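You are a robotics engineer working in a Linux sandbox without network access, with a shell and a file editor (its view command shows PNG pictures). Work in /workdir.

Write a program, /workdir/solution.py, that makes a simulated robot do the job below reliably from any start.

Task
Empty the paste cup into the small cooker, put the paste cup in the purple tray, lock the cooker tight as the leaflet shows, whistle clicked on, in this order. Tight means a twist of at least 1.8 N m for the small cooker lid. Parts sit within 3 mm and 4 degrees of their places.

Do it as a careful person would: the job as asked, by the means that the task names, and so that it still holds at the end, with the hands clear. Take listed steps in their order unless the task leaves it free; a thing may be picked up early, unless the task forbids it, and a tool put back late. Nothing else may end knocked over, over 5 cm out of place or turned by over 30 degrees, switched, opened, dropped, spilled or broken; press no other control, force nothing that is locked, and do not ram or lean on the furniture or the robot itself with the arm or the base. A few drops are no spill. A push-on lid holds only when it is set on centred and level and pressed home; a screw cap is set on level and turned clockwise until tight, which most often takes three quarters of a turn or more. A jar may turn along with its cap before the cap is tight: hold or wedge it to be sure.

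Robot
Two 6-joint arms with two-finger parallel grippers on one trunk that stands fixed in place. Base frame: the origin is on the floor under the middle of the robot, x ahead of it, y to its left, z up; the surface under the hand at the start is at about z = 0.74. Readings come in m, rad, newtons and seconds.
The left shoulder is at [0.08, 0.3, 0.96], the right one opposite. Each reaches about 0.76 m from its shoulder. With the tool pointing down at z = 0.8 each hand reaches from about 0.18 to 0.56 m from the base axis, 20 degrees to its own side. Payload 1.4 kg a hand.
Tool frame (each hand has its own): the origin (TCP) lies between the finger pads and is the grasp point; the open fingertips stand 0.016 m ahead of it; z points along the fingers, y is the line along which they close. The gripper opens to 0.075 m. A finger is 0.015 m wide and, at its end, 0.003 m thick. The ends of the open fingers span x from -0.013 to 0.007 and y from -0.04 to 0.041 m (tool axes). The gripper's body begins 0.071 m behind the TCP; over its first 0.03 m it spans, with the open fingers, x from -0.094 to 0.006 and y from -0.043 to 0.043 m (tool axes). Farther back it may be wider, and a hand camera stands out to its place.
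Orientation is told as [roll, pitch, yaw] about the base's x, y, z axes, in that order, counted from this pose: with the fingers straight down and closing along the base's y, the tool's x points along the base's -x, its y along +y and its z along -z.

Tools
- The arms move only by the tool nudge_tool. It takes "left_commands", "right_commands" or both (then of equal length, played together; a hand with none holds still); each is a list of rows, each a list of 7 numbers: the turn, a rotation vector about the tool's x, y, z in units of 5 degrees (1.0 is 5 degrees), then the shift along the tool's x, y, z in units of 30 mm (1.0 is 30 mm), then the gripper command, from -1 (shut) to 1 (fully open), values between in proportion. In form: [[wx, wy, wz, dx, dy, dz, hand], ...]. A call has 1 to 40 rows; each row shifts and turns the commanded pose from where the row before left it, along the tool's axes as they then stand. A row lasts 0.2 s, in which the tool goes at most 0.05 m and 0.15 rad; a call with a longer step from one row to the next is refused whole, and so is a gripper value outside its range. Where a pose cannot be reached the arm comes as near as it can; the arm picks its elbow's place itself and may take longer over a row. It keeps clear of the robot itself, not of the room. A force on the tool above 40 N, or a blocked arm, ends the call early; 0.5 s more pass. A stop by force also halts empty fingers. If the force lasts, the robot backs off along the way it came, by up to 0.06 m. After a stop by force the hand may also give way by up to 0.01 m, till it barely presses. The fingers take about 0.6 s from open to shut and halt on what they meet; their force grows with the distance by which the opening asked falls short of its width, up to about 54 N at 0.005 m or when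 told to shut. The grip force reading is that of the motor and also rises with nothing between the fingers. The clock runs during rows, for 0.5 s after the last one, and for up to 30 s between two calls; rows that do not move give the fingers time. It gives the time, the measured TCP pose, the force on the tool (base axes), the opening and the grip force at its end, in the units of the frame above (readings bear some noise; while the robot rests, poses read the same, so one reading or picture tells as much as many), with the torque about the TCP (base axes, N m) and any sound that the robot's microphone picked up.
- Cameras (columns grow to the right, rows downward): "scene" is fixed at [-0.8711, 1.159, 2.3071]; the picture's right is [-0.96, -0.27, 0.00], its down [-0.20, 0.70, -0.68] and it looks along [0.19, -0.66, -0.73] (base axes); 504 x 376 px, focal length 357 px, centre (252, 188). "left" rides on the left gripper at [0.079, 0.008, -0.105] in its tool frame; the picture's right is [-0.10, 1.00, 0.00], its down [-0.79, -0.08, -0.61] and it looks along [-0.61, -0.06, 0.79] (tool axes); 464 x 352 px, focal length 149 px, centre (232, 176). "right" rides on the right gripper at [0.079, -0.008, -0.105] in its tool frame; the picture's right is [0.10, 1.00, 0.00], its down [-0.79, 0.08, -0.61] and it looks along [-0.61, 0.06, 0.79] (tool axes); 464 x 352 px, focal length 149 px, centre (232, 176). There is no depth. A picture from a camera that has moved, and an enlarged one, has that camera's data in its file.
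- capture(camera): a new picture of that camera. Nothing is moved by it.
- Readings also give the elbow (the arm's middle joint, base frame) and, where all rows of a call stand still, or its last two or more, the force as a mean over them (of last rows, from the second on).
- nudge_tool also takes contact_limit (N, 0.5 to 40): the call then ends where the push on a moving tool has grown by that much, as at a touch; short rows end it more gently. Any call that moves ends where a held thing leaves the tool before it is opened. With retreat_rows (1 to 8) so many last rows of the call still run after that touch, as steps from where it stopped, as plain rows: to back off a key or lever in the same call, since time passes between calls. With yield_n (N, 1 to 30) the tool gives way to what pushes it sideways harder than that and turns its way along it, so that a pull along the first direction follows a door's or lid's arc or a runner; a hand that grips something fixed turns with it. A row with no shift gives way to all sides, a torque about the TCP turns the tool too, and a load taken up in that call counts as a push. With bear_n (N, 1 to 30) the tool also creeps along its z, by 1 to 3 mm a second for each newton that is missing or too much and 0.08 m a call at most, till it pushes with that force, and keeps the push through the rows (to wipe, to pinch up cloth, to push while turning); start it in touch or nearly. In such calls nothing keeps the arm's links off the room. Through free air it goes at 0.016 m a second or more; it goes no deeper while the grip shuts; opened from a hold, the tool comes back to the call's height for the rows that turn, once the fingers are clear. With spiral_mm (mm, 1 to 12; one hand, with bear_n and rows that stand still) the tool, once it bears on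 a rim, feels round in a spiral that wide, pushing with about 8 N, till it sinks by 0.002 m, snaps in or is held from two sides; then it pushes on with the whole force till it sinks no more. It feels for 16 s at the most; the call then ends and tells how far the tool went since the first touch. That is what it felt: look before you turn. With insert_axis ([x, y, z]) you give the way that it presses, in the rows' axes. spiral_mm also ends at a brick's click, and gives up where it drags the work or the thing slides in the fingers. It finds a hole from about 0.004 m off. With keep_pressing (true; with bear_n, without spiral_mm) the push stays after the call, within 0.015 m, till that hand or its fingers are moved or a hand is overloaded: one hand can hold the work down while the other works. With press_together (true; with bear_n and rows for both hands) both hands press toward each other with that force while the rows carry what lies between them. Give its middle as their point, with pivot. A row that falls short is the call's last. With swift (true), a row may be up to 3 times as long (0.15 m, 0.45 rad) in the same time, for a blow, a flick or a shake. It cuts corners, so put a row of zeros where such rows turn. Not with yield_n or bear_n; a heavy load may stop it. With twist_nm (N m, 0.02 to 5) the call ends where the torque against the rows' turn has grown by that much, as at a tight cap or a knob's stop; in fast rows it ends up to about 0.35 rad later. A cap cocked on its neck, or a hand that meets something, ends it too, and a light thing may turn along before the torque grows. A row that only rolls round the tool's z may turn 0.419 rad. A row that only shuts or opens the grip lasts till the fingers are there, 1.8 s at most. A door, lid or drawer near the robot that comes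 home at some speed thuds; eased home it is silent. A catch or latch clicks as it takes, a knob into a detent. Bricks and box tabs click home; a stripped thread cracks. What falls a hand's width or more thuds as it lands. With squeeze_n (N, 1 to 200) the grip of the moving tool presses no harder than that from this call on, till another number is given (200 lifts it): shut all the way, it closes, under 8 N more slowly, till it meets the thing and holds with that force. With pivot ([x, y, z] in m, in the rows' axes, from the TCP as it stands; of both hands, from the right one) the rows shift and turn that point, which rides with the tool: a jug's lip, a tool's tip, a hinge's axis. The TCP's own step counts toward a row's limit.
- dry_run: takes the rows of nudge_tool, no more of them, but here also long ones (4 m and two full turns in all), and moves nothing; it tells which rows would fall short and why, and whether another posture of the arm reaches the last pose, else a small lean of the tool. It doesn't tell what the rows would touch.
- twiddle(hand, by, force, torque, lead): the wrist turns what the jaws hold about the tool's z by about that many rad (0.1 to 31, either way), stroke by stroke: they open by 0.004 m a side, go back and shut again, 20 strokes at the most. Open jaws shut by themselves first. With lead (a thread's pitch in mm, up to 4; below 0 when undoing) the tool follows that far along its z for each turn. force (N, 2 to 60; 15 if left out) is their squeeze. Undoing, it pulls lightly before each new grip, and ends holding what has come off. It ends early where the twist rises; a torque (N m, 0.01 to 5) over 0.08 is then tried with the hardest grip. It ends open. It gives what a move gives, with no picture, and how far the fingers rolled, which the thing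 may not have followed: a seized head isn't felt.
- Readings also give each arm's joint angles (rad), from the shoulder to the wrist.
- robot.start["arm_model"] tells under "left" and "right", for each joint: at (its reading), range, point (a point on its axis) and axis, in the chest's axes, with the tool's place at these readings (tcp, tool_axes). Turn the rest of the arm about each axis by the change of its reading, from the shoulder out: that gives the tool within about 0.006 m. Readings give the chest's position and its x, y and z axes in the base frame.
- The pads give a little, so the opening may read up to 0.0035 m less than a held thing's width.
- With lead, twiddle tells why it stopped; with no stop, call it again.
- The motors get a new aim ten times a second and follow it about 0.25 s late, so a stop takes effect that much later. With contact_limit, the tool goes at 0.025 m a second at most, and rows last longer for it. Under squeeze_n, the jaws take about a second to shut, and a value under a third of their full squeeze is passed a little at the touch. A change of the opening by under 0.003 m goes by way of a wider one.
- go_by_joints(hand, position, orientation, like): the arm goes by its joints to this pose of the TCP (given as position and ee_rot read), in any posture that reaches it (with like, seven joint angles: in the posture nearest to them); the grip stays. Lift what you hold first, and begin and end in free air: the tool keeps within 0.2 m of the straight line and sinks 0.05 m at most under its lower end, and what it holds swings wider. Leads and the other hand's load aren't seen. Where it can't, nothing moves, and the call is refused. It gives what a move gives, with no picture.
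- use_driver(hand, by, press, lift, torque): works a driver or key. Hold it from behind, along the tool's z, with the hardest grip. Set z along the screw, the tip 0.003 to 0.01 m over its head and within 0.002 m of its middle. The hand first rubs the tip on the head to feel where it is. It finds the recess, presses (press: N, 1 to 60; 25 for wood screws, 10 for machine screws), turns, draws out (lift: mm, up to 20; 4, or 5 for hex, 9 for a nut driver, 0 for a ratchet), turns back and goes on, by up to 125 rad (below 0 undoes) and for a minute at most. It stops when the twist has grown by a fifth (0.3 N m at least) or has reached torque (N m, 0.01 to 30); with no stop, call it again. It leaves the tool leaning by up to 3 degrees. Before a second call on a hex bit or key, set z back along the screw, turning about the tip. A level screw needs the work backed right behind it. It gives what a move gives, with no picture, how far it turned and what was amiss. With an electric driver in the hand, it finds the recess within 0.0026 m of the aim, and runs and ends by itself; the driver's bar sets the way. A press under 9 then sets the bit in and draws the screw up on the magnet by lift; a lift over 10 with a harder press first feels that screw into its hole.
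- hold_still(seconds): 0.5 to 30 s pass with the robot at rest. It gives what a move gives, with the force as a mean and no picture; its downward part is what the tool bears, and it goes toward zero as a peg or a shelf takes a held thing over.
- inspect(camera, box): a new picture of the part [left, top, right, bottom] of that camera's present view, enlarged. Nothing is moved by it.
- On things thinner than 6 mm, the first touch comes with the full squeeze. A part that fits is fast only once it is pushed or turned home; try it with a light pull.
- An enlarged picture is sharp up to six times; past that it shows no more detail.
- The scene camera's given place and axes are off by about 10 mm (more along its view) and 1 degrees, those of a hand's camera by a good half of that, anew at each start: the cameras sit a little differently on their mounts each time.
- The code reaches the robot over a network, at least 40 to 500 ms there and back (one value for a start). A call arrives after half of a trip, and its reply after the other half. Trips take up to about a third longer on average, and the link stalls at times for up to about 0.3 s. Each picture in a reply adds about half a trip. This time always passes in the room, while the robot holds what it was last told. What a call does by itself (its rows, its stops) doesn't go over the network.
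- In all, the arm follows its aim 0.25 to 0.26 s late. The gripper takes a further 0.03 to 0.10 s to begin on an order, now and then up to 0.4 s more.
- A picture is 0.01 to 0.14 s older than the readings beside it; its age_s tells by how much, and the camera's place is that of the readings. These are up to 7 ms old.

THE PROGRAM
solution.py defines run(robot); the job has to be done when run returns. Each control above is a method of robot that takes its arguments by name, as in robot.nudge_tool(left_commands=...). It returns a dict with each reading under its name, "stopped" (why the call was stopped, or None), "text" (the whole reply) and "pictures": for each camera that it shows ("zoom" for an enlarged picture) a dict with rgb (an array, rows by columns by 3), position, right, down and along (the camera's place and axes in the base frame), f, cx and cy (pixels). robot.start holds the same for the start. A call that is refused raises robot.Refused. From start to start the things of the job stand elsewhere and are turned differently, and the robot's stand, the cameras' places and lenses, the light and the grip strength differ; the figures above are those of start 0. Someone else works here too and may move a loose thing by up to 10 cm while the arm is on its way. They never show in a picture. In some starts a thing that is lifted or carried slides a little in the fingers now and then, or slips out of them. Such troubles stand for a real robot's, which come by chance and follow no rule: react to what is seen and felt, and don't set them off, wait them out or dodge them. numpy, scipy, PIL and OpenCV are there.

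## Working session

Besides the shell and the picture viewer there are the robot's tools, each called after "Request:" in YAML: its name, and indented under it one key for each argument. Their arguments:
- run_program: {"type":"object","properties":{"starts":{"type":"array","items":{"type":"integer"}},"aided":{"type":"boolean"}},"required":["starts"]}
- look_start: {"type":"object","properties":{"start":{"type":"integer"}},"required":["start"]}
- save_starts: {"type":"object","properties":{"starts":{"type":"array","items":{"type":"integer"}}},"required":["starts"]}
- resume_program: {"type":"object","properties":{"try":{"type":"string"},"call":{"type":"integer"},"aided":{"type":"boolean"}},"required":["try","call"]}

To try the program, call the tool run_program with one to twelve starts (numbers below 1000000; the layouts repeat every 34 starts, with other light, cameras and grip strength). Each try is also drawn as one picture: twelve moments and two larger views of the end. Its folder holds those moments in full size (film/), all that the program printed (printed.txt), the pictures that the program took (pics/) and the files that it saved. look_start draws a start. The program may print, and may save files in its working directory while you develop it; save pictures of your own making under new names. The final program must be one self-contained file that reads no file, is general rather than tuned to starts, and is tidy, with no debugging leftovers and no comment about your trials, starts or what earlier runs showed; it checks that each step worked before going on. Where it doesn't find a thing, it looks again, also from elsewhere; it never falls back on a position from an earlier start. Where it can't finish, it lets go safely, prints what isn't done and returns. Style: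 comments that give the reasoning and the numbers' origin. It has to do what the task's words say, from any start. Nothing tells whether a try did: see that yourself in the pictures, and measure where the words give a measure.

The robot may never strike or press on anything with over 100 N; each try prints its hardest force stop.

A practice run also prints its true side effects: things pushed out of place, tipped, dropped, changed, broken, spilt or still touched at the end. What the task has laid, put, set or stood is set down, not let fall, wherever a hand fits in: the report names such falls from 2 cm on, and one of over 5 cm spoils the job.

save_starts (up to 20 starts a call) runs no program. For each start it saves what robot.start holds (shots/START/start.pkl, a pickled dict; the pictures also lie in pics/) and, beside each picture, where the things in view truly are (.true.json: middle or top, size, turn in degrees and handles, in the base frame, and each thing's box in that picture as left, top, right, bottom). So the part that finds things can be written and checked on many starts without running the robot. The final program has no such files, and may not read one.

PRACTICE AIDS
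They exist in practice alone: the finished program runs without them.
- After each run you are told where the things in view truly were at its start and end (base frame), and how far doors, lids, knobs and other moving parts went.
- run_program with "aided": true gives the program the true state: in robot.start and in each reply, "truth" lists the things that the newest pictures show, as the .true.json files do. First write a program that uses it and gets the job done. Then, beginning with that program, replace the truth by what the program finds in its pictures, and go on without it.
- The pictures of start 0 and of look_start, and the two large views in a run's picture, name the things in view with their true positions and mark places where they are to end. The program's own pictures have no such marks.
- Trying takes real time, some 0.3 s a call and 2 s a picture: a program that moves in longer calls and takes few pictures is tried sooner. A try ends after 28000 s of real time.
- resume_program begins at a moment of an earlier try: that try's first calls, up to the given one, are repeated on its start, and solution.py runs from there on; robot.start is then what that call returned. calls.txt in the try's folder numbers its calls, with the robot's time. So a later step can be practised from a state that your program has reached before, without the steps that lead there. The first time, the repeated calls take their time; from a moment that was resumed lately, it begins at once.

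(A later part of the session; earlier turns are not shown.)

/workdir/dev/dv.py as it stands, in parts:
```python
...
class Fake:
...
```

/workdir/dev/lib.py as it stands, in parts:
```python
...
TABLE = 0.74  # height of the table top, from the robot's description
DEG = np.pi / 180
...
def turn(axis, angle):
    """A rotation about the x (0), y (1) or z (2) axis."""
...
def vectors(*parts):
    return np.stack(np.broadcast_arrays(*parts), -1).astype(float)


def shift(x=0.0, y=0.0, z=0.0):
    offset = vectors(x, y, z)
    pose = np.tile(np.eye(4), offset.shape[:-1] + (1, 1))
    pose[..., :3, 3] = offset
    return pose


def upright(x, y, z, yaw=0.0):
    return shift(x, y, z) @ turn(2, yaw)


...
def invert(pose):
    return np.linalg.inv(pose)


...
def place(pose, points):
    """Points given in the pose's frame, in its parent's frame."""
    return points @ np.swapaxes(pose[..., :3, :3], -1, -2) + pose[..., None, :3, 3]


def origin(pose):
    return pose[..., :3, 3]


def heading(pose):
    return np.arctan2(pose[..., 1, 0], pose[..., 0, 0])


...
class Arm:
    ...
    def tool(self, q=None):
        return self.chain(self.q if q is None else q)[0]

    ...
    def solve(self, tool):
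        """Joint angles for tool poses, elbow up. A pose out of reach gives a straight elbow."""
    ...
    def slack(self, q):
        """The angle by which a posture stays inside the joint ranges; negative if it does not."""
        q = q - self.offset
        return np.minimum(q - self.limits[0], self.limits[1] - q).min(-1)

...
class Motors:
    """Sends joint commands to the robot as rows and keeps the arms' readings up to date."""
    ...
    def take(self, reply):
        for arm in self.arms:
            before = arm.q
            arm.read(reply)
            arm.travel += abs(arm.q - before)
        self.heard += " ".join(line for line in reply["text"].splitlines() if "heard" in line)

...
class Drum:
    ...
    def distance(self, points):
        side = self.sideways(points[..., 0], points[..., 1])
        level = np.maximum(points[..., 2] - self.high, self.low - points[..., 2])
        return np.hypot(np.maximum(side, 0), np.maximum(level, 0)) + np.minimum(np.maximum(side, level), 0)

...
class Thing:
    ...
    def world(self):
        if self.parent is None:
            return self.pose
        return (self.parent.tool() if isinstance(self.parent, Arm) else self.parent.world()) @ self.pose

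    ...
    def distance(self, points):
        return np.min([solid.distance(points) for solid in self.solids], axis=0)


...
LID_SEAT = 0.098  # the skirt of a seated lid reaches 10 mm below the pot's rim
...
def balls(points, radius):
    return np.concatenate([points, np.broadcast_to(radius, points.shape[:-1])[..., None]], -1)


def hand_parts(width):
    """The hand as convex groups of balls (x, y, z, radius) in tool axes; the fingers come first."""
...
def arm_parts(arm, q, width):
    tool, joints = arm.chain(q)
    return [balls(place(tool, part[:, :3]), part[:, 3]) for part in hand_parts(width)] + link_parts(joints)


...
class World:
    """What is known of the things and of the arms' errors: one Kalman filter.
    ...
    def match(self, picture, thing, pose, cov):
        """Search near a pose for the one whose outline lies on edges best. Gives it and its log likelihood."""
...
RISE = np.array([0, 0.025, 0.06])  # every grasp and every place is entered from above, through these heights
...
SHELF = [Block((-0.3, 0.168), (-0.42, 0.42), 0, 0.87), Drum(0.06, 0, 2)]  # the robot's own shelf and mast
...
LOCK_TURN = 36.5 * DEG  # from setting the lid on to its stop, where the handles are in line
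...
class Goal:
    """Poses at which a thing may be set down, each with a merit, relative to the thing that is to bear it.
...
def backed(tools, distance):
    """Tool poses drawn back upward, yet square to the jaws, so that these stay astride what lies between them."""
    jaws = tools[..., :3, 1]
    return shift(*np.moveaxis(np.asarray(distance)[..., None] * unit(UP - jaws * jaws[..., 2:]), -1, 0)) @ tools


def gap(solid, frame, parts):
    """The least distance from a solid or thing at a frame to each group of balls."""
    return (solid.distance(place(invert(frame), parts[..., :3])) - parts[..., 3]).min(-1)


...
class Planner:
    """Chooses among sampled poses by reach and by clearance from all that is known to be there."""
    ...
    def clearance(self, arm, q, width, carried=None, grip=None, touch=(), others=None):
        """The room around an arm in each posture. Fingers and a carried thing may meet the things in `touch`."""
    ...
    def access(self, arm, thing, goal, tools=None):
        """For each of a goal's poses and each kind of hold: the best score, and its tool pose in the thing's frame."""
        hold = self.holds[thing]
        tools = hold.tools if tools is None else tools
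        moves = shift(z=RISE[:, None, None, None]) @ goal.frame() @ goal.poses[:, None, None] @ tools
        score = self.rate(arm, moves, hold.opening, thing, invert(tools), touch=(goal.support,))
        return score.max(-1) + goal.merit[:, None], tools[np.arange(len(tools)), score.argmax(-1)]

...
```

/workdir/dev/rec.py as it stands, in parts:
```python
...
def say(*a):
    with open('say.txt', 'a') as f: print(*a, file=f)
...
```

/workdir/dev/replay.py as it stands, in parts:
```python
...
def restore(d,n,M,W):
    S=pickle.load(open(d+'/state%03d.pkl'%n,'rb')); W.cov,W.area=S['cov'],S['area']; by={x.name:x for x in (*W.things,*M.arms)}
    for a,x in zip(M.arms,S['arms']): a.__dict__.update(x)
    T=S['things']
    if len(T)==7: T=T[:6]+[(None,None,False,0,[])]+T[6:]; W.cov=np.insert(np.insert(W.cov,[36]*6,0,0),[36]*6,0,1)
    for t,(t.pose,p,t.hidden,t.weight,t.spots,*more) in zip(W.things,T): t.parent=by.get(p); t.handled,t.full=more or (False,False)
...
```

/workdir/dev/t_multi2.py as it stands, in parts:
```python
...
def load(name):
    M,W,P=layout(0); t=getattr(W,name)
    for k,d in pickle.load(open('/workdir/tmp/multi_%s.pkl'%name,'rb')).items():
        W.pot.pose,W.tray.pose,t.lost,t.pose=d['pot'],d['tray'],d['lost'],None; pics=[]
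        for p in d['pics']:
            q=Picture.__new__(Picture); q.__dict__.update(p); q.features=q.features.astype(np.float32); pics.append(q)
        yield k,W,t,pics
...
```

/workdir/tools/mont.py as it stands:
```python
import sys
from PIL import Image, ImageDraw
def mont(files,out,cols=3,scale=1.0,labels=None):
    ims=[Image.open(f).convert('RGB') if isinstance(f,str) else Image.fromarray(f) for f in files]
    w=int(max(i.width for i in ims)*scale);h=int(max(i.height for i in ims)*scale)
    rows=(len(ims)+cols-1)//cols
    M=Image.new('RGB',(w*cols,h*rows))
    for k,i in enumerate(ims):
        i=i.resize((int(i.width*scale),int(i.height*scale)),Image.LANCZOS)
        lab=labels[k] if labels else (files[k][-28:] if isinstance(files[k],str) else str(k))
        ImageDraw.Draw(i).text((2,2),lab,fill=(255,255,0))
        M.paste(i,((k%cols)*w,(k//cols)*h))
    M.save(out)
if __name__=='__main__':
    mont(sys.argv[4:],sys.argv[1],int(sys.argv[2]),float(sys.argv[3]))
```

View /workdir/tmp/m.png

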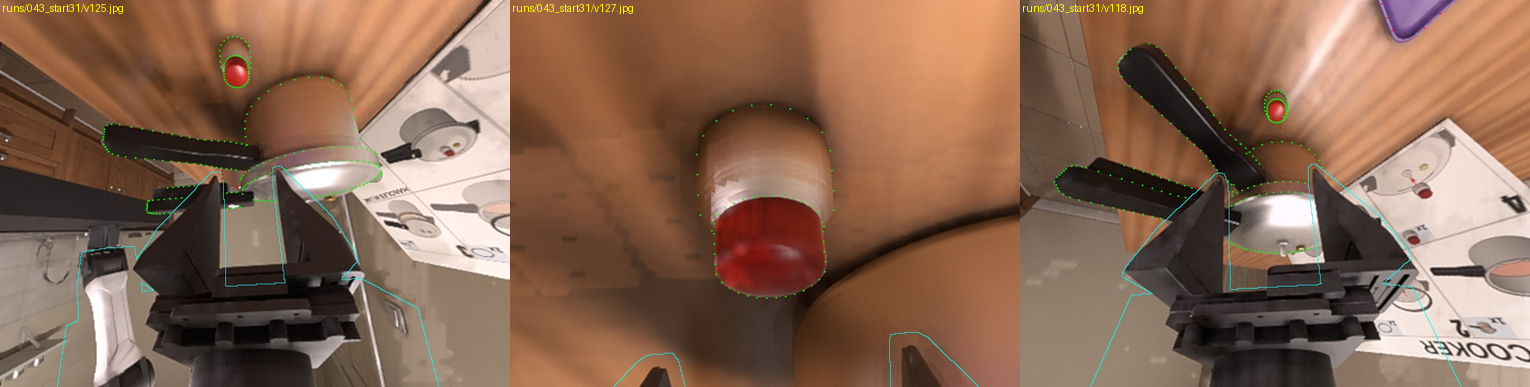

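```bash
cd /workdir; cat > tmp/t1.py <<'P'
import sys; sys.path[:0]=['/workdir/dev']
from replay import *
d='/workdir/runs/043_start31'
L=pickle.load(open(d+'/log.pkl','rb')); L['start']['pictures']=None; F=Fake(L['start']); M=Motors(F); W=World(M); P=Planner(W); restore(d,123,M,W)
mv=dict(L['moves'])
for n in sorted(mv):
    if 123<n<=128: M.take({**mv[n],'text':''})
a=M.arms[0]; print(a.width,origin(a.tool()),np.round(a.tool()[:3,:3],2))
for dz in (0,-.015):
  T=shift(z=dz)@a.tool()
  for i,part in enumerate(hand_parts(a.width)):
    B=balls(place(T,part[:,:3]),part[:,3])
    for t in (W.pot,W.lid):
        g=t.distance(place(invert(t.world()),B[:,:3]))-B[:,3]; k=g.argmin(); print(dz,i,t.name,round(g[k]*1e3,1),np.round(part[k]*1e3))
# nearest skin points of the cooker in tool axes
for t in (W.pot,W.lid):
    pts=place(invert(a.tool())@t.world(),np.vstack([t.skin]+[vectors(np.linspace(.09,.21,25),y,z) for y in(-.013,.013) for z in ((.0737,.0888) if t is W.pot else (.017,.0316))])); 
    sel=(abs(pts[:,1])<.09)&(pts[:,0]>-.12)&(pts[:,0]<.03)&(pts[:,2]<.02); print(t.name,np.round(pts[sel]*1e3).astype(int).tolist())
P
python3 tmp/t1.py
```

```text
0.0477 [0.4855 0.0193 0.7748] [[ 0.    1.    0.01]
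 [ 0.76  0.   -0.65]
 [-0.65  0.01 -0.76]]
0 0 pot 9.2 [-41. -25. -25.   0.]
0 0 lid 42.7 [-55. -26. -41.   0.]
0 1 pot 15.1 [-55.  26. -41.   0.]
0 1 lid 10.9 [-55.  26. -41.   0.]
0 2 pot 30.0 [-56.  40. -85.  17.]
0 2 lid 22.8 [-56.  40. -85.  17.]
0 3 pot 55.3 [ -44.    0. -115.   34.]
0 3 lid 48.6 [ -44.    0. -115.   34.]
0 4 pot 117.3 [  25.    0. -125.   10.]
0 4 lid 118.1 [  25.    0. -125.   10.]
-0.015 0 pot 8.6 [-55. -26. -41.   0.]
-0.015 0 lid 38.4 [-85. -27. -62.   0.]
-0.015 1 pot 16.3 [-85.  27. -62.   0.]
-0.015 1 lid 8.9 [-85.  27. -62.   0.]
-0.015 2 pot 18.4 [-80.  40. -85.  17.]
-0.015 2 lid 10.8 [-80.  40. -85.  17.]
-0.015 3 pot 49.0 [ -44.    0. -115.   34.]
-0.015 3 lid 43.0 [ -44.    0. -115.   34.]
-0.015 4 pot 115.2 [  25.    0. -125.   10.]
-0.015 4 lid 118.1 [  25.    0. -125.   10.]
pot [[-97, 2, -2], [-108, -3, 7], [-120, -5, 17], [-63, 77, -29], [-64, 62, -29], [-66, 47, -27], [-71, 33, -24], [-78, 20, -18], [-87, 10, -11], [-94, -5, -6], [-105, -11, 3], [-117, -13, 13], [-58, 85, -35], [-57, 70, -36], [-59, 54, -35], [-62, 39, -32], [-68, 26, -28], [-75, 13, -22], [-84, 3, -14], [-99, -5, -11], [-110, -11, -2], [-63, 85, -40], [-62, 70, -41], [-63, 54, -40], [-67, 39, -38], [-72, 26, -33], [-80, 13, -27], [-89, 3, -20], [-65, 19, 5], [-74, 19, -6], [-99, 0, 14], [-60, 10, 1], [-70, 10, -10], [-94, -9, 10], [-56, 1, -2], [-66, 1, -14], [-80, -18, 18], [-90, -18, 6], [-52, -8, -6], [-62, -8, -18], [-76, -28, 14], [-86, -27, 3], [-48, -18, -10], [-57, -18, -21], [-72, -37, 11], [-82, -37, -1], [-43, -27, -13], [-53, -27, -25], [-68, -46, 7], [-78, -46, -5], [-48, -25, -9], [-58, -25, -21], [-67, -39, 6], [-77, -39, -5], [-41, -41, -16], [-51, -41, -27], [-59, -56, 0], [-69, -55, -12], [-34, -57, -22], [-43, -57, -34], [-52, -72, -7], [-62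, -71, -18], [-26, -73, -28], [-36, -73, -40], [-45, -88, -13], [-55, -87, -25], [-19, -89, -35], [-29, -89, -46], [-61, 0, 2], [-59, -4, 0], [-57, -8, -2], [-55, -13, -4], [-53, -17, -5], [-51, -21, -7], [-49, -25, -9], [-47, -30, -10], [-45, -34, -12], [-43, -38, -14], [-41, -43, -15], [-39, -47, -17], [-37, -51, -19], [-35, -55, -21], [-33, -60, -22], [-31, -64, -24], [-30, -68, -26], [-28, -73, -27], [-26, -77, -29], [-24, -81, -31], [-22, -85, -33], [-20, -90, -34], [-70, 0, -10], [-69, -4, -12], [-67, -8, -13], [-65, -12, -15], [-63, -17, -17], [-61, -21, -18], [-59, -25, -20], [-57, -30, -22], [-55, -34, -24], [-53, -38, -25], [-51, -42, -27], [-49, -47, -29], [-47, -51, -30], [-45, -55, -32], [-43, -60, -34], [-41, -64, -36], [-39, -68, -37], [-37, -72, -39], [-35, -77, -41], [-33, -81, -42], [-31, -85, -44], [-30, -89, -46], [-78, -13, 16], [-76, -18, 14], [-74, -22, 12], [-72, -26, 11], [-70, -30, 9], [-68, -35, 7], [-66, -39, 6], [-64, -43, 4], [-62, -48, 2], [-60, -52, 0], [-58, -56, -1], [-56, -60, -3], [-54, -65, -5], [-52, -69, -6], [-51, -73, -8], [-49, -77, -10], [-47, -82, -11], [-45, -86, -13], [-88, -13, 4], [-86, -17, 3], [-84, -22, 1], [-82, -26, -1], [-80, -30, -3], [-78, -35, -4], [-76, -39, -6], [-74, -43, -8], [-72, -47, -9], [-70, -52, -11], [-68, -56, -13], [-66, -60, -14], [-64, -64, -16], [-62, -69, -18], [-60, -73, -20], [-58, -77, -21], [-56, -82, -23], [-54, -86, -25]]
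lid [[-53, 88, -35], [-52, 72, -37], [-53, 56, -36], [-57, 41, -33], [-62, 26, -29], [-69, 13, -23], [-78, 2, -16], [-88, -7, -8], [-99, -13, 2], [-111, -17, 12], [-64, 88, -48], [-63, 72, -49], [-64, 56, -48], [-67, 41, -46], [-72, 26, -41], [-79, 13, -36], [-88, 2, -28], [-98, -7, -20], [-110, -13, -11], [-91, 88, -17], [-89, 74, -19], [-90, 60, -18], [-94, 46, -15], [-100, 35, -10], [-109, 27, -2], [-120, 22, 6], [-100, 88, -29], [-98, 74, -31], [-99, 60, -30], [-103, 47, -27], [-110, 35, -21], [-119, 27, -14], [-109, -28, 9], [-120, -28, -4], [-108, -47, 9], [-119, -47, -4], [-107, -66, 8], [-118, -66, -5], [-107, -85, 7], [-118, -85, -6], [-115, 1, -7], [-114, -9, -8], [-114, -20, -8], [-113, -31, -9], [-113, -42, -9], [-113, -53, -10], [-116, -48, -7], [-116, -67, -7], [-115, -85, -8], [-118, -18, -5], [-118, -23, -5], [-118, -28, -5], [-118, -33, -5], [-117, -38, -6], [-117, -43, -6], [-117, -48, -6], [-117, -53, -6], [-117, -58, -6], [-117, -63, -7], [-116, -68, -7], [-116, -73, -7], [-116, -78, -7], [-116, -83, -8], [-116, -88, -8]]
```

```bash
cd /workdir; for s in 33 0; do sed -n '/LOST lid/,/RESULT lid/p' runs/043_start$s/say.txt | grep -E "lid|TROUBLE" | cut -c1-170 | head -40; echo; done; ls runs/043_start33/state* runs/043_start0/state* runs/043_start7/state*
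```

```text
 84 159.5 LOST lid (0.544,0.025,0.860)
 90 175.6    detect lid False 0.15,0.46,0.39,12 0.09,0.38,0.39,12 0.11,0.39,0.31,0
 92 183.6    detect lid False 0.12,0.29,0.41,20 0.12,0.27,0.38,15 0.22,0.26,0.22,0
 94 193.1    detect lid False 0.26,0.53,0.43,12 0.30,0.51,0.42,20 0.16,0.24,0.54,39
 96 201.9    detect lid False 0.08,0.09,0.43,72 0.14,0.18,0.33,55 0.18,0.27,0.21,73
 98 210.3    detect lid True 0.36,0.48,0.74,56 0.27,0.45,0.66,66 0.32,0.48,0.51,45 l49
 98 210.3   + r lid s0.8 at(0.5156,-0.0677,0.8081)y-171.5 l49.4 tilt49 mid(-0.7,0.5,1.2) 0.80/0.41 0.68/0.62 !7
 98 210.3  look_at lid
100 220.1   + r lid s0.9 at(0.5171,-0.0689,0.8092)y-172.1 l49.8 tilt49 mid(0.7,-0.1,1.2) 0.91/0.28 0.96/0.65 !2
101 220.1   + r lid s0.9 at(0.5176,-0.0685,0.8088)y-172.0 l49.6 tilt49 mid(1.1,0.3,1.0) 0.86/0.30 0.98/0.64 !1
101 220.1 set_lid
101 220.1  TROUBLE no grasp leads on with the lid
105 232.2   + r lid s0.8 at(0.5175,-0.0688,0.8090)y-171.7 l49.5 tilt49 mid(1.2,-0.3,1.3) 0.81/0.42 0.74/0.56 !1
107 235.7   + l lid s0.8 at(0.5174,-0.0685,0.8084)y-171.8 l49.4 tilt49 mid(1.0,0.1,0.7) 0.81/0.26 0.75/0.54 !2
107 235.7  look_at lid
109 240.7   + r lid s0.9 at(0.5173,-0.0690,0.8088)y-172.0 l49.4 tilt49 mid(0.9,-0.2,1.1) 0.90/0.28 0.98/0.70 !1
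110 240.7   + r lid s0.9 at(0.5171,-0.0686,0.8088)y-172.0 l49.4 tilt49 mid(0.7,0.2,1.1) 0.87/0.29 0.96/0.66 !1
110 240.7 set_lid
110 240.7  TROUBLE no grasp leads on with the lid
114 251.8   + r lid s0.8 at(0.5175,-0.0693,0.8087)y-171.7 l49.4 tilt49 mid(1.2,-0.7,1.0) 0.88/0.39 0.70/0.54 !3
114 251.8  look_at lid
116 256.5   + r lid s0.9 at(0.5174,-0.0694,0.8086)y-171.9 l49.4 tilt49 mid(1.0,-0.7,0.9) 0.95/0.28 0.91/0.67 !0
117 256.5   + r lid s0.9 at(0.5173,-0.0691,0.8085)y-172.0 l49.4 tilt49 mid(0.8,-0.3,0.8) 0.85/0.29 0.96/0.66 !1
117 256.5 set_lid
117 256.5  TROUBLE no grasp leads on with the lid
117 256.5 TRUTH lid ([0.455, -0.096, 0.806], 'tilt', 49, 'yaw', -172.0, [0.683, 0.929]) pot (0.533,0.019,0.740)
RESULT lid False

 64 159.7 LOST lid (0.573,-0.182,0.910)
 70 175.7    detect lid False 0.21,0.34,0.28,18 0.17,0.29,0.31,18 0.31,0.37,0.18,0
 72 184.4    detect lid True 0.45,0.71,0.49,13 0.39,0.76,0.35,15 0.37,0.76,0.36,8 l16
 72 184.4   + r lid s0.6 at(0.5583,-0.2026,0.8417)y145.6 l16.2 tilt49 mid(59.0,97.5,50.0) 0.43/0.22 0.93/1.18 !4
 74 193.5    detect lid False 0.23,0.32,0.45,23 0.14,0.29,0.46,44 0.19,0.31,0.41,27
 74 193.5   MISS r lid s0.8 at(0.5578,-0.2019,0.8421)y145.8 l16.2 tilt49 mid(58.5,98.0,50.4) 0.36/0.21 0.71/0.81 !6
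 76 201.8   MISS r lid s0.3 at(0.5578,-0.2020,0.8422)y145.8 l16.2 tilt49 mid(58.4,97.9,50.5) 0.37/0.28 !0
 76 201.8  look_at lid
 78 204.8   + r lid s0.9 at(0.5577,-0.2022,0.8423)y145.8 l16.3 tilt49 mid(58.3,97.7,50.6) 0.43/0.20 0.73/0.64 !0
 79 204.8    detect lid False 0.21,0.41,0.30,30 0.23,0.39,0.28,37 0.15,0.26,0.38,58
 79 204.8   MISS r lid s0.9 at(0.5577,-0.2023,0.8424)y145.8 l16.3 tilt49 mid(58.3,97.7,50.7) 0.39/0.34 0.62/0.54 !1
 79 204.8 set_lid
 79 204.8  pick right lid 
 81 215.2    detect lid False 0.13,0.24,0.40,17 0.14,0.22,0.39,55 0.16,0.18,0.35,0
 81 215.2   MISS r lid s0.6 at(0.5579,-0.2018,0.8424)y145.8 l16.3 tilt49 mid(58.5,98.1,50.6) 0.38/0.16 0.74/0.89 !2
 81 215.2   TROUBLE the lid is not where it was
 85 228.5    detect lid True 0.33,0.38,0.55,23 0.30,0.38,0.49,33 0.24,0.35,0.38,18 l25
 85 228.5   + r lid s0.8 at(0.4987,-0.2745,0.8223)y168.6 l25.2 tilt49 mid(-9.9,-2.4,24.6) 0.56/0.37 0.65/0.39 !0
 87 237.4    detect lid False 0.20,0.33,0.34,40 0.24,0.44,0.20,30 0.22,0.44,0.18,42
 87 237.4   MISS l lid s0.5 at(0.4995,-0.2745,0.8229)y168.6 l25.2 tilt49 mid(-9.1,-2.5,25.1) 0.40/0.16 !0
 87 237.4  look_at lid
 89 246.1   + r lid s0.8 at(0.5023,-0.2752,0.8225)y170.5 l25.7 tilt49 mid(-6.4,-5.6,24.9) 0.49/0.35 0.55/0.58 !1
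 90 246.1   + r lid s0.8 at(0.5036,-0.2759,0.8226)y170.4 l25.8 tilt49 mid(-5.1,-6.3,24.9) 0.55/0.37 0.57/0.56 !2
 90 246.1 set_lid
 90 246.1  pick right lid 
 92 251.5   + r lid s0.6 at(0.5025,-0.2761,0.8227)y170.6 l25.5 tilt49 mid(-6.1,-6.7,25.6) 0.46/0.28 0.57/0.40 !1
 94 254.7    detect lid True 0.41,0.38,0.77,55 0.35,0.38,0.76,59 0.34,0.38,0.76,40 l50
 94 254.7   + r lid s0.6 at(0.5144,-0.2610,0.8079)y168.3 l50.2 tilt49 mid(5.4,1.9,-0.2) 0.91/0.35 0.76/0.45 !1
 95 262.2  TROUBLE no grasp leads on with the lid
100 273.3   + r lid s0.8 at(0.5116,-0.2619,0.8077)y168.6 l49.9 tilt49 mid(2.6,0.8,0.3) 0.86/0.34 0.89/0.45 !5
100 273.3  look_at lid
102 277.9   + r lid s0.8 at(0.5108,-0.2623,0.8084)y168.7 l49.8 tilt49 mid(1.8,0.3,0.8) 0.74/0.36 0.80/0.61 !2
103 277.9   + r lid s0.8 at(0.5106,-0.2628,0.8090)y168.6 l49.8 tilt49 mid(1.6,-0.2,1.3) 0.84/0.42 0.88/0.56 !1
103 277.9 set_lid
103 277.9  TROUBLE no grasp leads on with the lid
103 277.9 TRUTH lid ([0.442, -0.268, 0.806], 'tilt', 49, 'yaw', 168.0, [0.683, 0.929]) pot (0.557,-0.185,0.740)
RESULT lid False

runs/043_start0/state000.pkl
runs/043_start0/state004.pkl
runs/043_start0/state027.pkl
runs/043_start0/state052.pkl
runs/043_start0/state079.pkl
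runs/043_start0/state090.pkl
runs/043_start0/state103.pkl
runs/043_start0/state141.pkl
runs/043_start33/state000.pkl
runs/043_start33/state005.pkl
runs/043_start33/state033.pkl
runs/043_start33/state060.pkl
runs/043_start33/state101.pkl
runs/043_start33/state110.pkl
runs/043_start33/state117.pkl
runs/043_start33/state148.pkl
runs/043_start7/state000.pkl
runs/043_start7/state009.pkl
runs/043_start7/state030.pkl
runs/043_start7/state052.pkl
runs/043_start7/state066.pkl
runs/043_start7/state072.pkl
```

```bash
cd /workdir; cat > tmp/t2.py <<'P'
import sys; sys.path[:0]=['/workdir/dev']
from replay import *
def load(d,n):
    d='/workdir/runs/'+d
    L=pickle.load(open(d+'/log.pkl','rb')); L['start']['pictures']=None; F=Fake(L['start']); M=Motors(F); W=World(M); P=Planner(W); restore(d,n,M,W)
    S=pickle.load(open(d+'/state%03d.pkl'%n,'rb'))
    for t,f in zip(W.things,S['fallen']): t.fallen=f
    return M,W,P
def lidgoal(W):
    return Goal(W.pot,(upright(0, 0, LID_SEAT, LOCK_TURN) @ shift(-0.08) @ turn(1, -1.5 * DEG) @ shift(0.08))[None],entry=.008)
if __name__=='__main__':
  for d,n in (('043_start33',101),('043_start0',103),('043_start7',66)):
    M,W,P=load(d,n); t=W.lid; h=P.holds[t]; print(d,t.fallen,np.round(t.world()[:3],2).tolist())
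    for a in M.arms:
        moves=backed(t.world()@h.tools,RISE[:,None,None]); q=a.solve(moves)
        print(a.name,'slack',np.round(a.slack(q).min(0).ravel()/DEG),'room',np.round(P.clearance(a,q,h.opening,t,None,(t,None)).min(0).ravel()*1e3),'end',np.round(P.access(a,t,lidgoal(W))[0].ravel(),1))
        if a.name=='right': print(np.round(q[0,:,0]/DEG)); 
    print(np.round(M.arms[1].limits/DEG))
P
python3 tmp/t2.py
```

```text
043_start33 True [[-0.95, 0.3, -0.09, 0.52], [-0.13, -0.64, -0.76, -0.07], [-0.29, -0.7, 0.65, 0.81]]
left slack [-33. -32. -34. -35. -37. -39. -36. -41.] room [ 2. -2.  6. 11.  6.  7.  2.  5.] end [-inf -inf -inf -inf -inf -inf -inf -inf]
right slack [ 40.  25.  40.  41. -44. -34. -56. -28.] room [-17. -19. -12.  -5. -18. -20. -16. -15.] end [  2.   2. -inf -inf -inf -inf -inf -inf]
[[  11.  -56.  121. -111.   41.   24.]
 [  13.  -53.  131. -139.   35.   33.]
 [  11.  -54.  107.  -83.   45.   13.]
 [  12.  -47.   88.  -52.   47.   -1.]
 [  11.  -49.   94.  -35.   44.  164.]
 [  12.  -40.   77.  -12.   40.  154.]
 [  11.  -56.  110.  -63.   46.  176.]
 [  12.  -33.   62.    4.   36.  149.]]
[[-148. -178.   15. -164.  -88. -118.]
 [ 173.   28.  161.   12.   88.  118.]]
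043_start0 True [[-0.94, 0.07, -0.33, 0.51], [0.19, -0.7, -0.69, -0.26], [-0.28, -0.71, 0.65, 0.81]]
left slack [-22. -16. -25. -28. -32. -34. -30. -36.] room [-13.   0. -21. -19.  29.  15.  32.   8.] end [-inf -inf -inf -inf -inf -inf -inf -inf]
right slack [ 29.  19.  37.  40. -35. -27. -45. -23.] room [ -9.  -8. -11. -12.  -7. -13.  -4. -17.] end [  2.   2.   2. -inf -inf -inf -inf -inf]
[[ -16.  -62.  132. -110.   47.   15.]
 [ -16.  -56.  142. -142.   43.   27.]
 [ -16.  -61.  118.  -80.   49.    3.]
 [ -14.  -54.  100.  -51.   48.  -10.]
 [ -16.  -55.  106.  -34.   43.  153.]
 [ -15.  -47.   91.  -15.   37.  146.]
 [ -16.  -61.  120.  -58.   47.  164.]
 [ -13.  -41.   80.   -1.   33.  142.]]
[[-148. -178.   15. -164.  -88. -118.]
 [ 173.   28.  161.   12.   88.  118.]]
043_start7 False [[-0.99, -0.11, 0.0, 0.54], [0.11, -0.99, -0.0, -0.25], [0.0, -0.0, 1.0, 0.74]]
left slack [-15. -15. -15. -15. -15. -19. -15. -26.] room [21. -1. 20.  5.  4.  9. 26. 25.] end [-inf  1.9 -inf -inf -inf -inf -inf -inf]
right slack [ 59.  49.  41.  21. -49. -52. -47. -54.] room [7. 8. 2. 1. 3. 7. 1. 8.] end [  2.   2. -inf -inf -inf -inf -inf -inf]
[[  10.  -56.  100.  -63.   -4.   15.]
 [  11.  -61.  114.  -83.   -8.   15.]
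 [   8.  -49.   85.  -44.   -1.   14.]
 [   7.  -37.   65.  -22.    2.   13.]
 [   8.  -43.   75.  -13.    6. -167.]
 [   7.  -31.   56.    7.    8. -169.]
 [  10.  -52.   92.  -31.    3. -164.]
 [   6.  -20.   38.   23.    9. -171.]]
[[-148. -178.   15. -164.  -88. -118.]
 [ 173.   28.  161.   12.   88.  118.]]
```

```bash
cd /workdir; cat > tmp/t3.py <<'P'
from t2 import *
for d,n in (('043_start33',101),('043_start0',103)):
    M,W,P=load(d,n); t=W.lid; h=P.holds[t]; a=M.arms[1]; print(d, 'pot',np.round(origin(W.pot.world()),3),heading(W.pot.world())/DEG)
    for op in (.07,.05):
      for k in (0,1,2):
        moves=backed(t.world()@h.tools[k,0],RISE); q=a.solve(moves); out=[]
        for i,part in enumerate(arm_parts(a,q,op)):
            out.append('%d:'%i+' '.join('%s%.0f'%(x.name[:3],gap(x,x.world(),part).min()*1e3) for x in W.things if x is not t and x.pose is not None and gap(x,x.world(),part).min()<.015)+(' tab%.0f'%(((part[...,2]-part[...,3]).min()-TABLE)*1e3) if (part[...,2]-part[...,3]).min()<TABLE+.015 else '')+(' shelf%.0f'%(gap(SHELF[0],np.eye(4),part).min()*1e3) if gap(SHELF[0],np.eye(4),part).min()<.015 else ''))
        print(op,k,' '.join(o for o in out if len(o)>2))
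P
cd tmp; python3 t3.py; cd ..; python3 tools/mont.py tmp/m.png 3 0.6 runs/043_start33/v100.jpg runs/043_start33/v101.jpg runs/043_start0/v102.jpg
```

```text
043_start33 pot [0.536 0.021 0.74 ] 176.83614075145454
0.07 0 0:cup-22 2:cup-4
0.07 1 0:cup-24 2:cup-3
0.07 2 0:cup-17 2:cup1
0.05 0 0:cup-21 2:cup-4
0.05 1 0:cup-25 2:cup-3
0.05 2 0:cup-16 2:cup1
043_start0 pot [ 0.558 -0.185  0.74 ] 150.21395550296137
0.07 0 0:cup-14
0.07 1 0:cup-13
0.07 2 0:cup-16 2:cup13
0.05 0 0:cup-6
0.05 1 0:cup-7
0.05 2 0:cup-9 2:cup13
```

View /workdir/tmp/m.png

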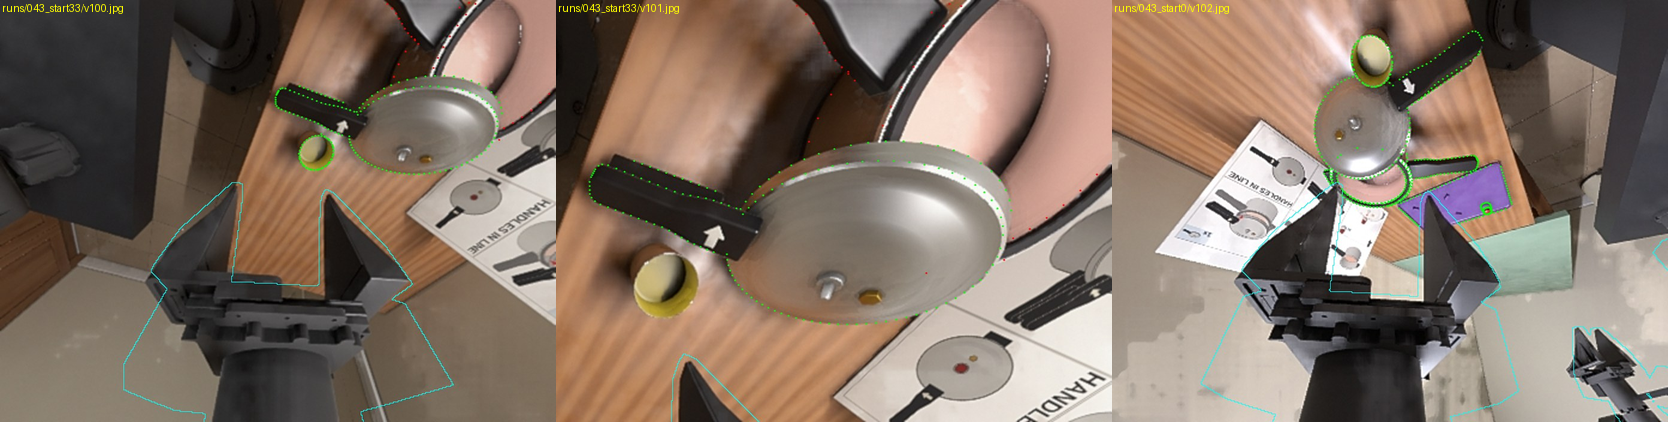

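```bash
cd /workdir; sed -n '/DROP whistle/,/RESULT whistle/p' runs/043_start32/say.txt | grep -vE " (pot|tray|cup|lid) s" | cut -c1-150 | head -64
```

```text
122 280.8   DROP whistle hover (0.490,-0.079,0.891) rel pot (0.001,-0.001,0.152)
123 283.4   jaws l 35 -> 34.8 whistle rel(1.0,-1.6,53.1) l1.1
124 284.8   jaws l 0 -> 21.6 whistle rel(2.4,-2.8,54.2) l1.4
124 284.8   TROUBLE dropped
124 284.8 recover  
125 287.3  straight l to(0.490,-0.079,0.970) miss(-0.7,1.8,-6.7) rot(-0.0,0.5,0.1)
126 291.0  travel r (0.300,-0.480,1.077) t19 miss(-0.1,0.5,0.2,0.1,0.3,-0.1)
127 292.4  jaws r 75 -> 74.9
128 299.6  travel l (0.326,0.522,0.834) t41 miss(-0.4,-0.4,-0.9,0.0,-0.1,-0.2)
128 299.6  search 
129 301.9   travel r (0.329,-0.300,1.082) t20 miss(0.2,-0.4,-0.1,0.2,-0.5,0.2)
130 301.9  look_at lid
131 308.3   travel r (0.402,-0.087,0.988) t5 miss(0.0,0.4,-0.6,0.4,-0.1,0.5)
133 308.3 click_whistle
133 308.3  carry whistle 
134 316.5   travel r (0.301,-0.479,1.080) t20 miss(-0.0,-0.5,0.5,-0.5,0.4,-0.4)
135 323.6   travel l (0.487,-0.076,0.955) t39 miss(-0.0,-0.6,-0.1,0.3,0.1,0.0)
136 327.5   travel r (0.395,-0.201,1.114) t44 miss(0.2,0.1,-0.5,0.1,-0.6,0.2)
137 327.5  lower whistle goal:lid  right
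138 327.5   + l whistle s0.8 at(0.4834,-0.0733,0.9138) l19.5 err(-2.6,-1.3,-6.2) 0.70/0.60 !5
139 334.4   straight l to(0.482,-0.071,0.939) miss(0.1,0.8,-5.3) rot(0.2,0.9,0.0)
139 334.4   settled (0.0,0.8,-0.8)
140 334.4   MISS r whistle s0.2 at(0.4887,-0.0778,0.8934) l0.5 tilt18 mid(2.7,-6.7,-6.1) 0.36/0.19 !0
141 334.4   + l whistle s0.8 at(0.4927,-0.0798,0.8960) l1.6 tilt18 mid(6.2,-8.8,-3.5) 0.77/0.67 !2
142 336.9    adjust(0.00,-0.69,0.00,1.07,-0.46,0.00) whistle rel(1.6,-1.7,61.7) l1.7
142 336.9   settled (0.9,-0.9,0.2)
143 336.9   MISS r whistle s0.3 at(0.4904,-0.0797,0.9000) l1.7 tilt18 mid(7.0,-8.5,-3.5) 
144 336.9   + l whistle s0.8 at(0.4903,-0.0796,0.8990) l0.9 tilt18 mid(7.0,-9.5,-3.5) 0.76/0.62 !0
145 340.5   sink 21.1 whistle rel(-1.0,0.6,42.4) l1.3 F(-1.6,1.5,-0.7) lead(0.0,1.7,-0.2,0.0,0.1,-0.0) 
146 342.1  lean -1.0 whistle rel(-1.2,0.7,41.0) l1.4 F(-2.1,1.9,2.4) 
147 343.7  lean -3.0 whistle rel(-1.6,0.8,40.4) l1.5 F(-2.2,1.6,4.2) 
148 345.3  lean -5.0 whistle rel(-1.7,0.9,39.3) l1.7 F(-2.9,2.2,5.5) 
149 346.9  lean -8.0 whistle rel(-2.5,0.9,38.2) l2.0 F(-2.3,1.7,8.8) 
150 348.7  straight l to(0.478,-0.068,0.927) miss(1.1,-0.7,-2.0) rot(-0.1,0.3,0.2)
150 348.7  lower whistle goal:lid  right
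151 348.7   + l whistle s0.8 at(0.4879,-0.0774,0.8862) l3.1 tilt15 mid(6.3,-9.2,-5.3) 0.88/0.63 !2
152 351.2   straight l to(0.482,-0.071,0.937) miss(1.7,2.6,-1.8) rot(-0.4,0.7,0.0)
153 352.2    adjust(0.00,0.00,0.00,-0.23,-0.93,0.00) whistle rel(4.5,-2.9,59.4) l1.5
153 352.2   settled (0.8,0.4,-0.2)
154 352.2   MISS r whistle s0.4 at(0.4936,-0.0809,0.8977) l1.5 tilt19 mid(7.3,-8.6,-3.8) 
155 352.2   + l whistle s0.8 at(0.4935,-0.0812,0.8980) l1.5 tilt19 mid(7.3,-8.8,-3.5) 0.90/0.67 !0
156 355.8   sink 20.2 whistle rel(2.2,-1.8,42.0) l0.6 F(-1.3,1.6,-0.1) lead(0.0,1.7,-0.3,0.3,0.2,-0.1) 
157 357.4  lean -1.0 whistle rel(2.1,-1.7,40.8) l0.7 F(-0.6,1.7,1.0) 
158 359.0  lean -3.0 whistle rel(2.0,-1.7,39.8) l0.8 F(-1.1,0.4,2.7) 
159 360.6  lean -5.0 whistle rel(2.0,-1.8,38.2) l0.9 F(-2.3,0.2,4.4) 
160 362.2  lean -8.0 whistle rel(2.2,-3.5,30.3) l1.3 F(1.7,-2.0,4.4) 
161 364.0  straight l to(0.482,-0.071,0.919) miss(1.4,-0.7,1.8) rot(-0.0,-0.4,0.2)
161 364.0  lower whistle goal:lid  right
162 364.0   + l whistle s0.8 at(0.4930,-0.0821,0.8823) l1.0 tilt18 mid(6.2,-9.2,-4.2) 0.78/0.60 !0
163 366.1   straight l to(0.476,-0.065,0.937) miss(-0.2,1.2,-1.1) rot(0.2,0.3,0.2)
164 367.1    adjust(0.00,0.00,0.00,-0.33,-0.20,0.00) whistle rel(-2.9,1.9,59.7) l1.5
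164 367.1   settled (-0.6,0.3,-0.1)
165 367.1   + r whistle s0.3 at(0.4855,-0.0752,0.8981) l1.8 tilt20 mid(6.1,-8.9,-3.4) 0.50/0.20 !1
166 367.1   + l whistle s0.8 at(0.4855,-0.0750,0.8983) l1.9 tilt20 mid(6.2,-8.7,-3.2) 0.81/0.65 !0
167 369.6    adjust(0.00,0.00,0.00,-0.43,-0.00,0.00) whistle rel(-2.9,1.2,61.3) l2.3
167 369.6   settled (-0.9,-0.4,0.1)
168 369.6   + r whistle s0.3 at(0.4849,-0.0761,0.8993) l1.9 tilt20 mid(5.6,-7.7,-4.3) 0.44/0.20 !1
169 369.6   + l whistle s0.8 at(0.4849,-0.0762,0.8998) l1.9 tilt21 mid(5.5,-7.8,-3.7) 0.79/0.62 !0
170 373.3   sink 22.1 whistle rel(-4.9,2.7,42.1) l0.2 F(-1.7,1.4,0.4) lead(-0.0,1.7,-0.2,0.4,0.0,0.0) 
171 374.9  lean -1.0 whistle rel(-5.2,2.9,41.4) l0.2 F(-2.4,1.8,1.4) 
172 376.5  lean -3.0 whistle rel(-5.6,3.2,40.2) l0.4 F(-2.5,2.6,4.7) 
173 378.1  lean -5.0 whistle rel(-5.8,3.2,39.5) l0.5 F(-2.8,2.0,6.9) 
174 379.7  lean -8.0 whistle rel(-6.3,3.7,37.8) l0.7 F(-3.4,2.0,9.3) 
175 381.5  straight l to(0.474,-0.065,0.927) miss(1.0,-0.8,2.5) rot(0.0,-0.3,0.3)
```

```bash
cd /workdir; cat > tmp/t4.py <<'P'
import glob,pickle,re,numpy as np,collections
R=collections.defaultdict(list)
for d in sorted(glob.glob('/workdir/runs/04[013]_*')+glob.glob('/workdir/runs/039_*')):
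    try: L=pickle.load(open(d+'/log.pkl','rb'))
    except Exception: continue
    mv=dict(L['moves']); arm=None
    for l in open(d+'/say.txt'):
        m=re.match(r' *(\d+) +[\d.]+ +(.*)',l)
        if not m: continue
        n,w=int(m[1]),m[2].split()
        if w and w[0]=='pick': arm=w[1]
        if w and w[0]=='sink' and n in mv: R[w[2]].append(round(mv[n][arm+'_width']*1e3,1))
for k,v in R.items(): print(k,len(v),sorted(v)[:12],sorted(v)[-5:])
P
python3 tmp/t4.py
```

```text
z0.7449 1 [38.2] [38.2]
lid 26 [38.1, 38.3, 38.3, 38.3, 38.4, 38.4, 38.4, 38.4, 38.5, 38.5, 38.5, 38.5] [38.8, 38.8, 38.8, 38.9, 38.9]
z0.7443 1 [52.3] [52.3]
gasket 21 [5.9, 5.9, 5.9, 6.0, 6.0, 6.0, 6.0, 6.0, 6.0, 6.0, 6.1, 6.1] [6.5, 6.5, 6.6, 6.6, 7.0]
whistle 26 [21.6, 21.6, 21.6, 21.6, 21.6, 21.6, 21.6, 21.6, 21.6, 25.6, 25.6, 25.6] [26.7, 26.8, 26.8, 27.0, 27.0]
z0.7447 1 [51.9] [51.9]
z0.7446 1 [52.7] [52.7]
z0.7433 1 [38.2] [38.2]
z0.7451 1 [52.4] [52.4]
z0.7425 1 [52.9] [52.9]
z0.7423 1 [52.0] [52.0]
z0.7419 1 [49.8] [49.8]
z0.7495 1 [53.0] [53.0]
z0.7512 1 [53.2] [53.2]
z0.7377 1 [27.0] [27.0]
z0.7428 1 [53.0] [53.0]
z0.7452 1 [52.7] [52.7]
z0.7436 1 [38.2] [38.2]
z0.7413 1 [38.1] [38.1]
z0.7477 1 [53.1] [53.1]
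z0.7493 1 [51.8] [51.8]
z0.7410 1 [38.2] [38.2]
z0.8358 1 [27.0] [27.0]
z0.8355 1 [27.0] [27.0]
z0.8354 1 [27.0] [27.0]
z0.8414 1 [27.0] [27.0]
z0.8350 1 [27.0] [27.0]
z0.7429 1 [21.6] [21.6]
z0.8438 1 [26.7] [26.7]
z0.7392 1 [25.4] [25.4]
```

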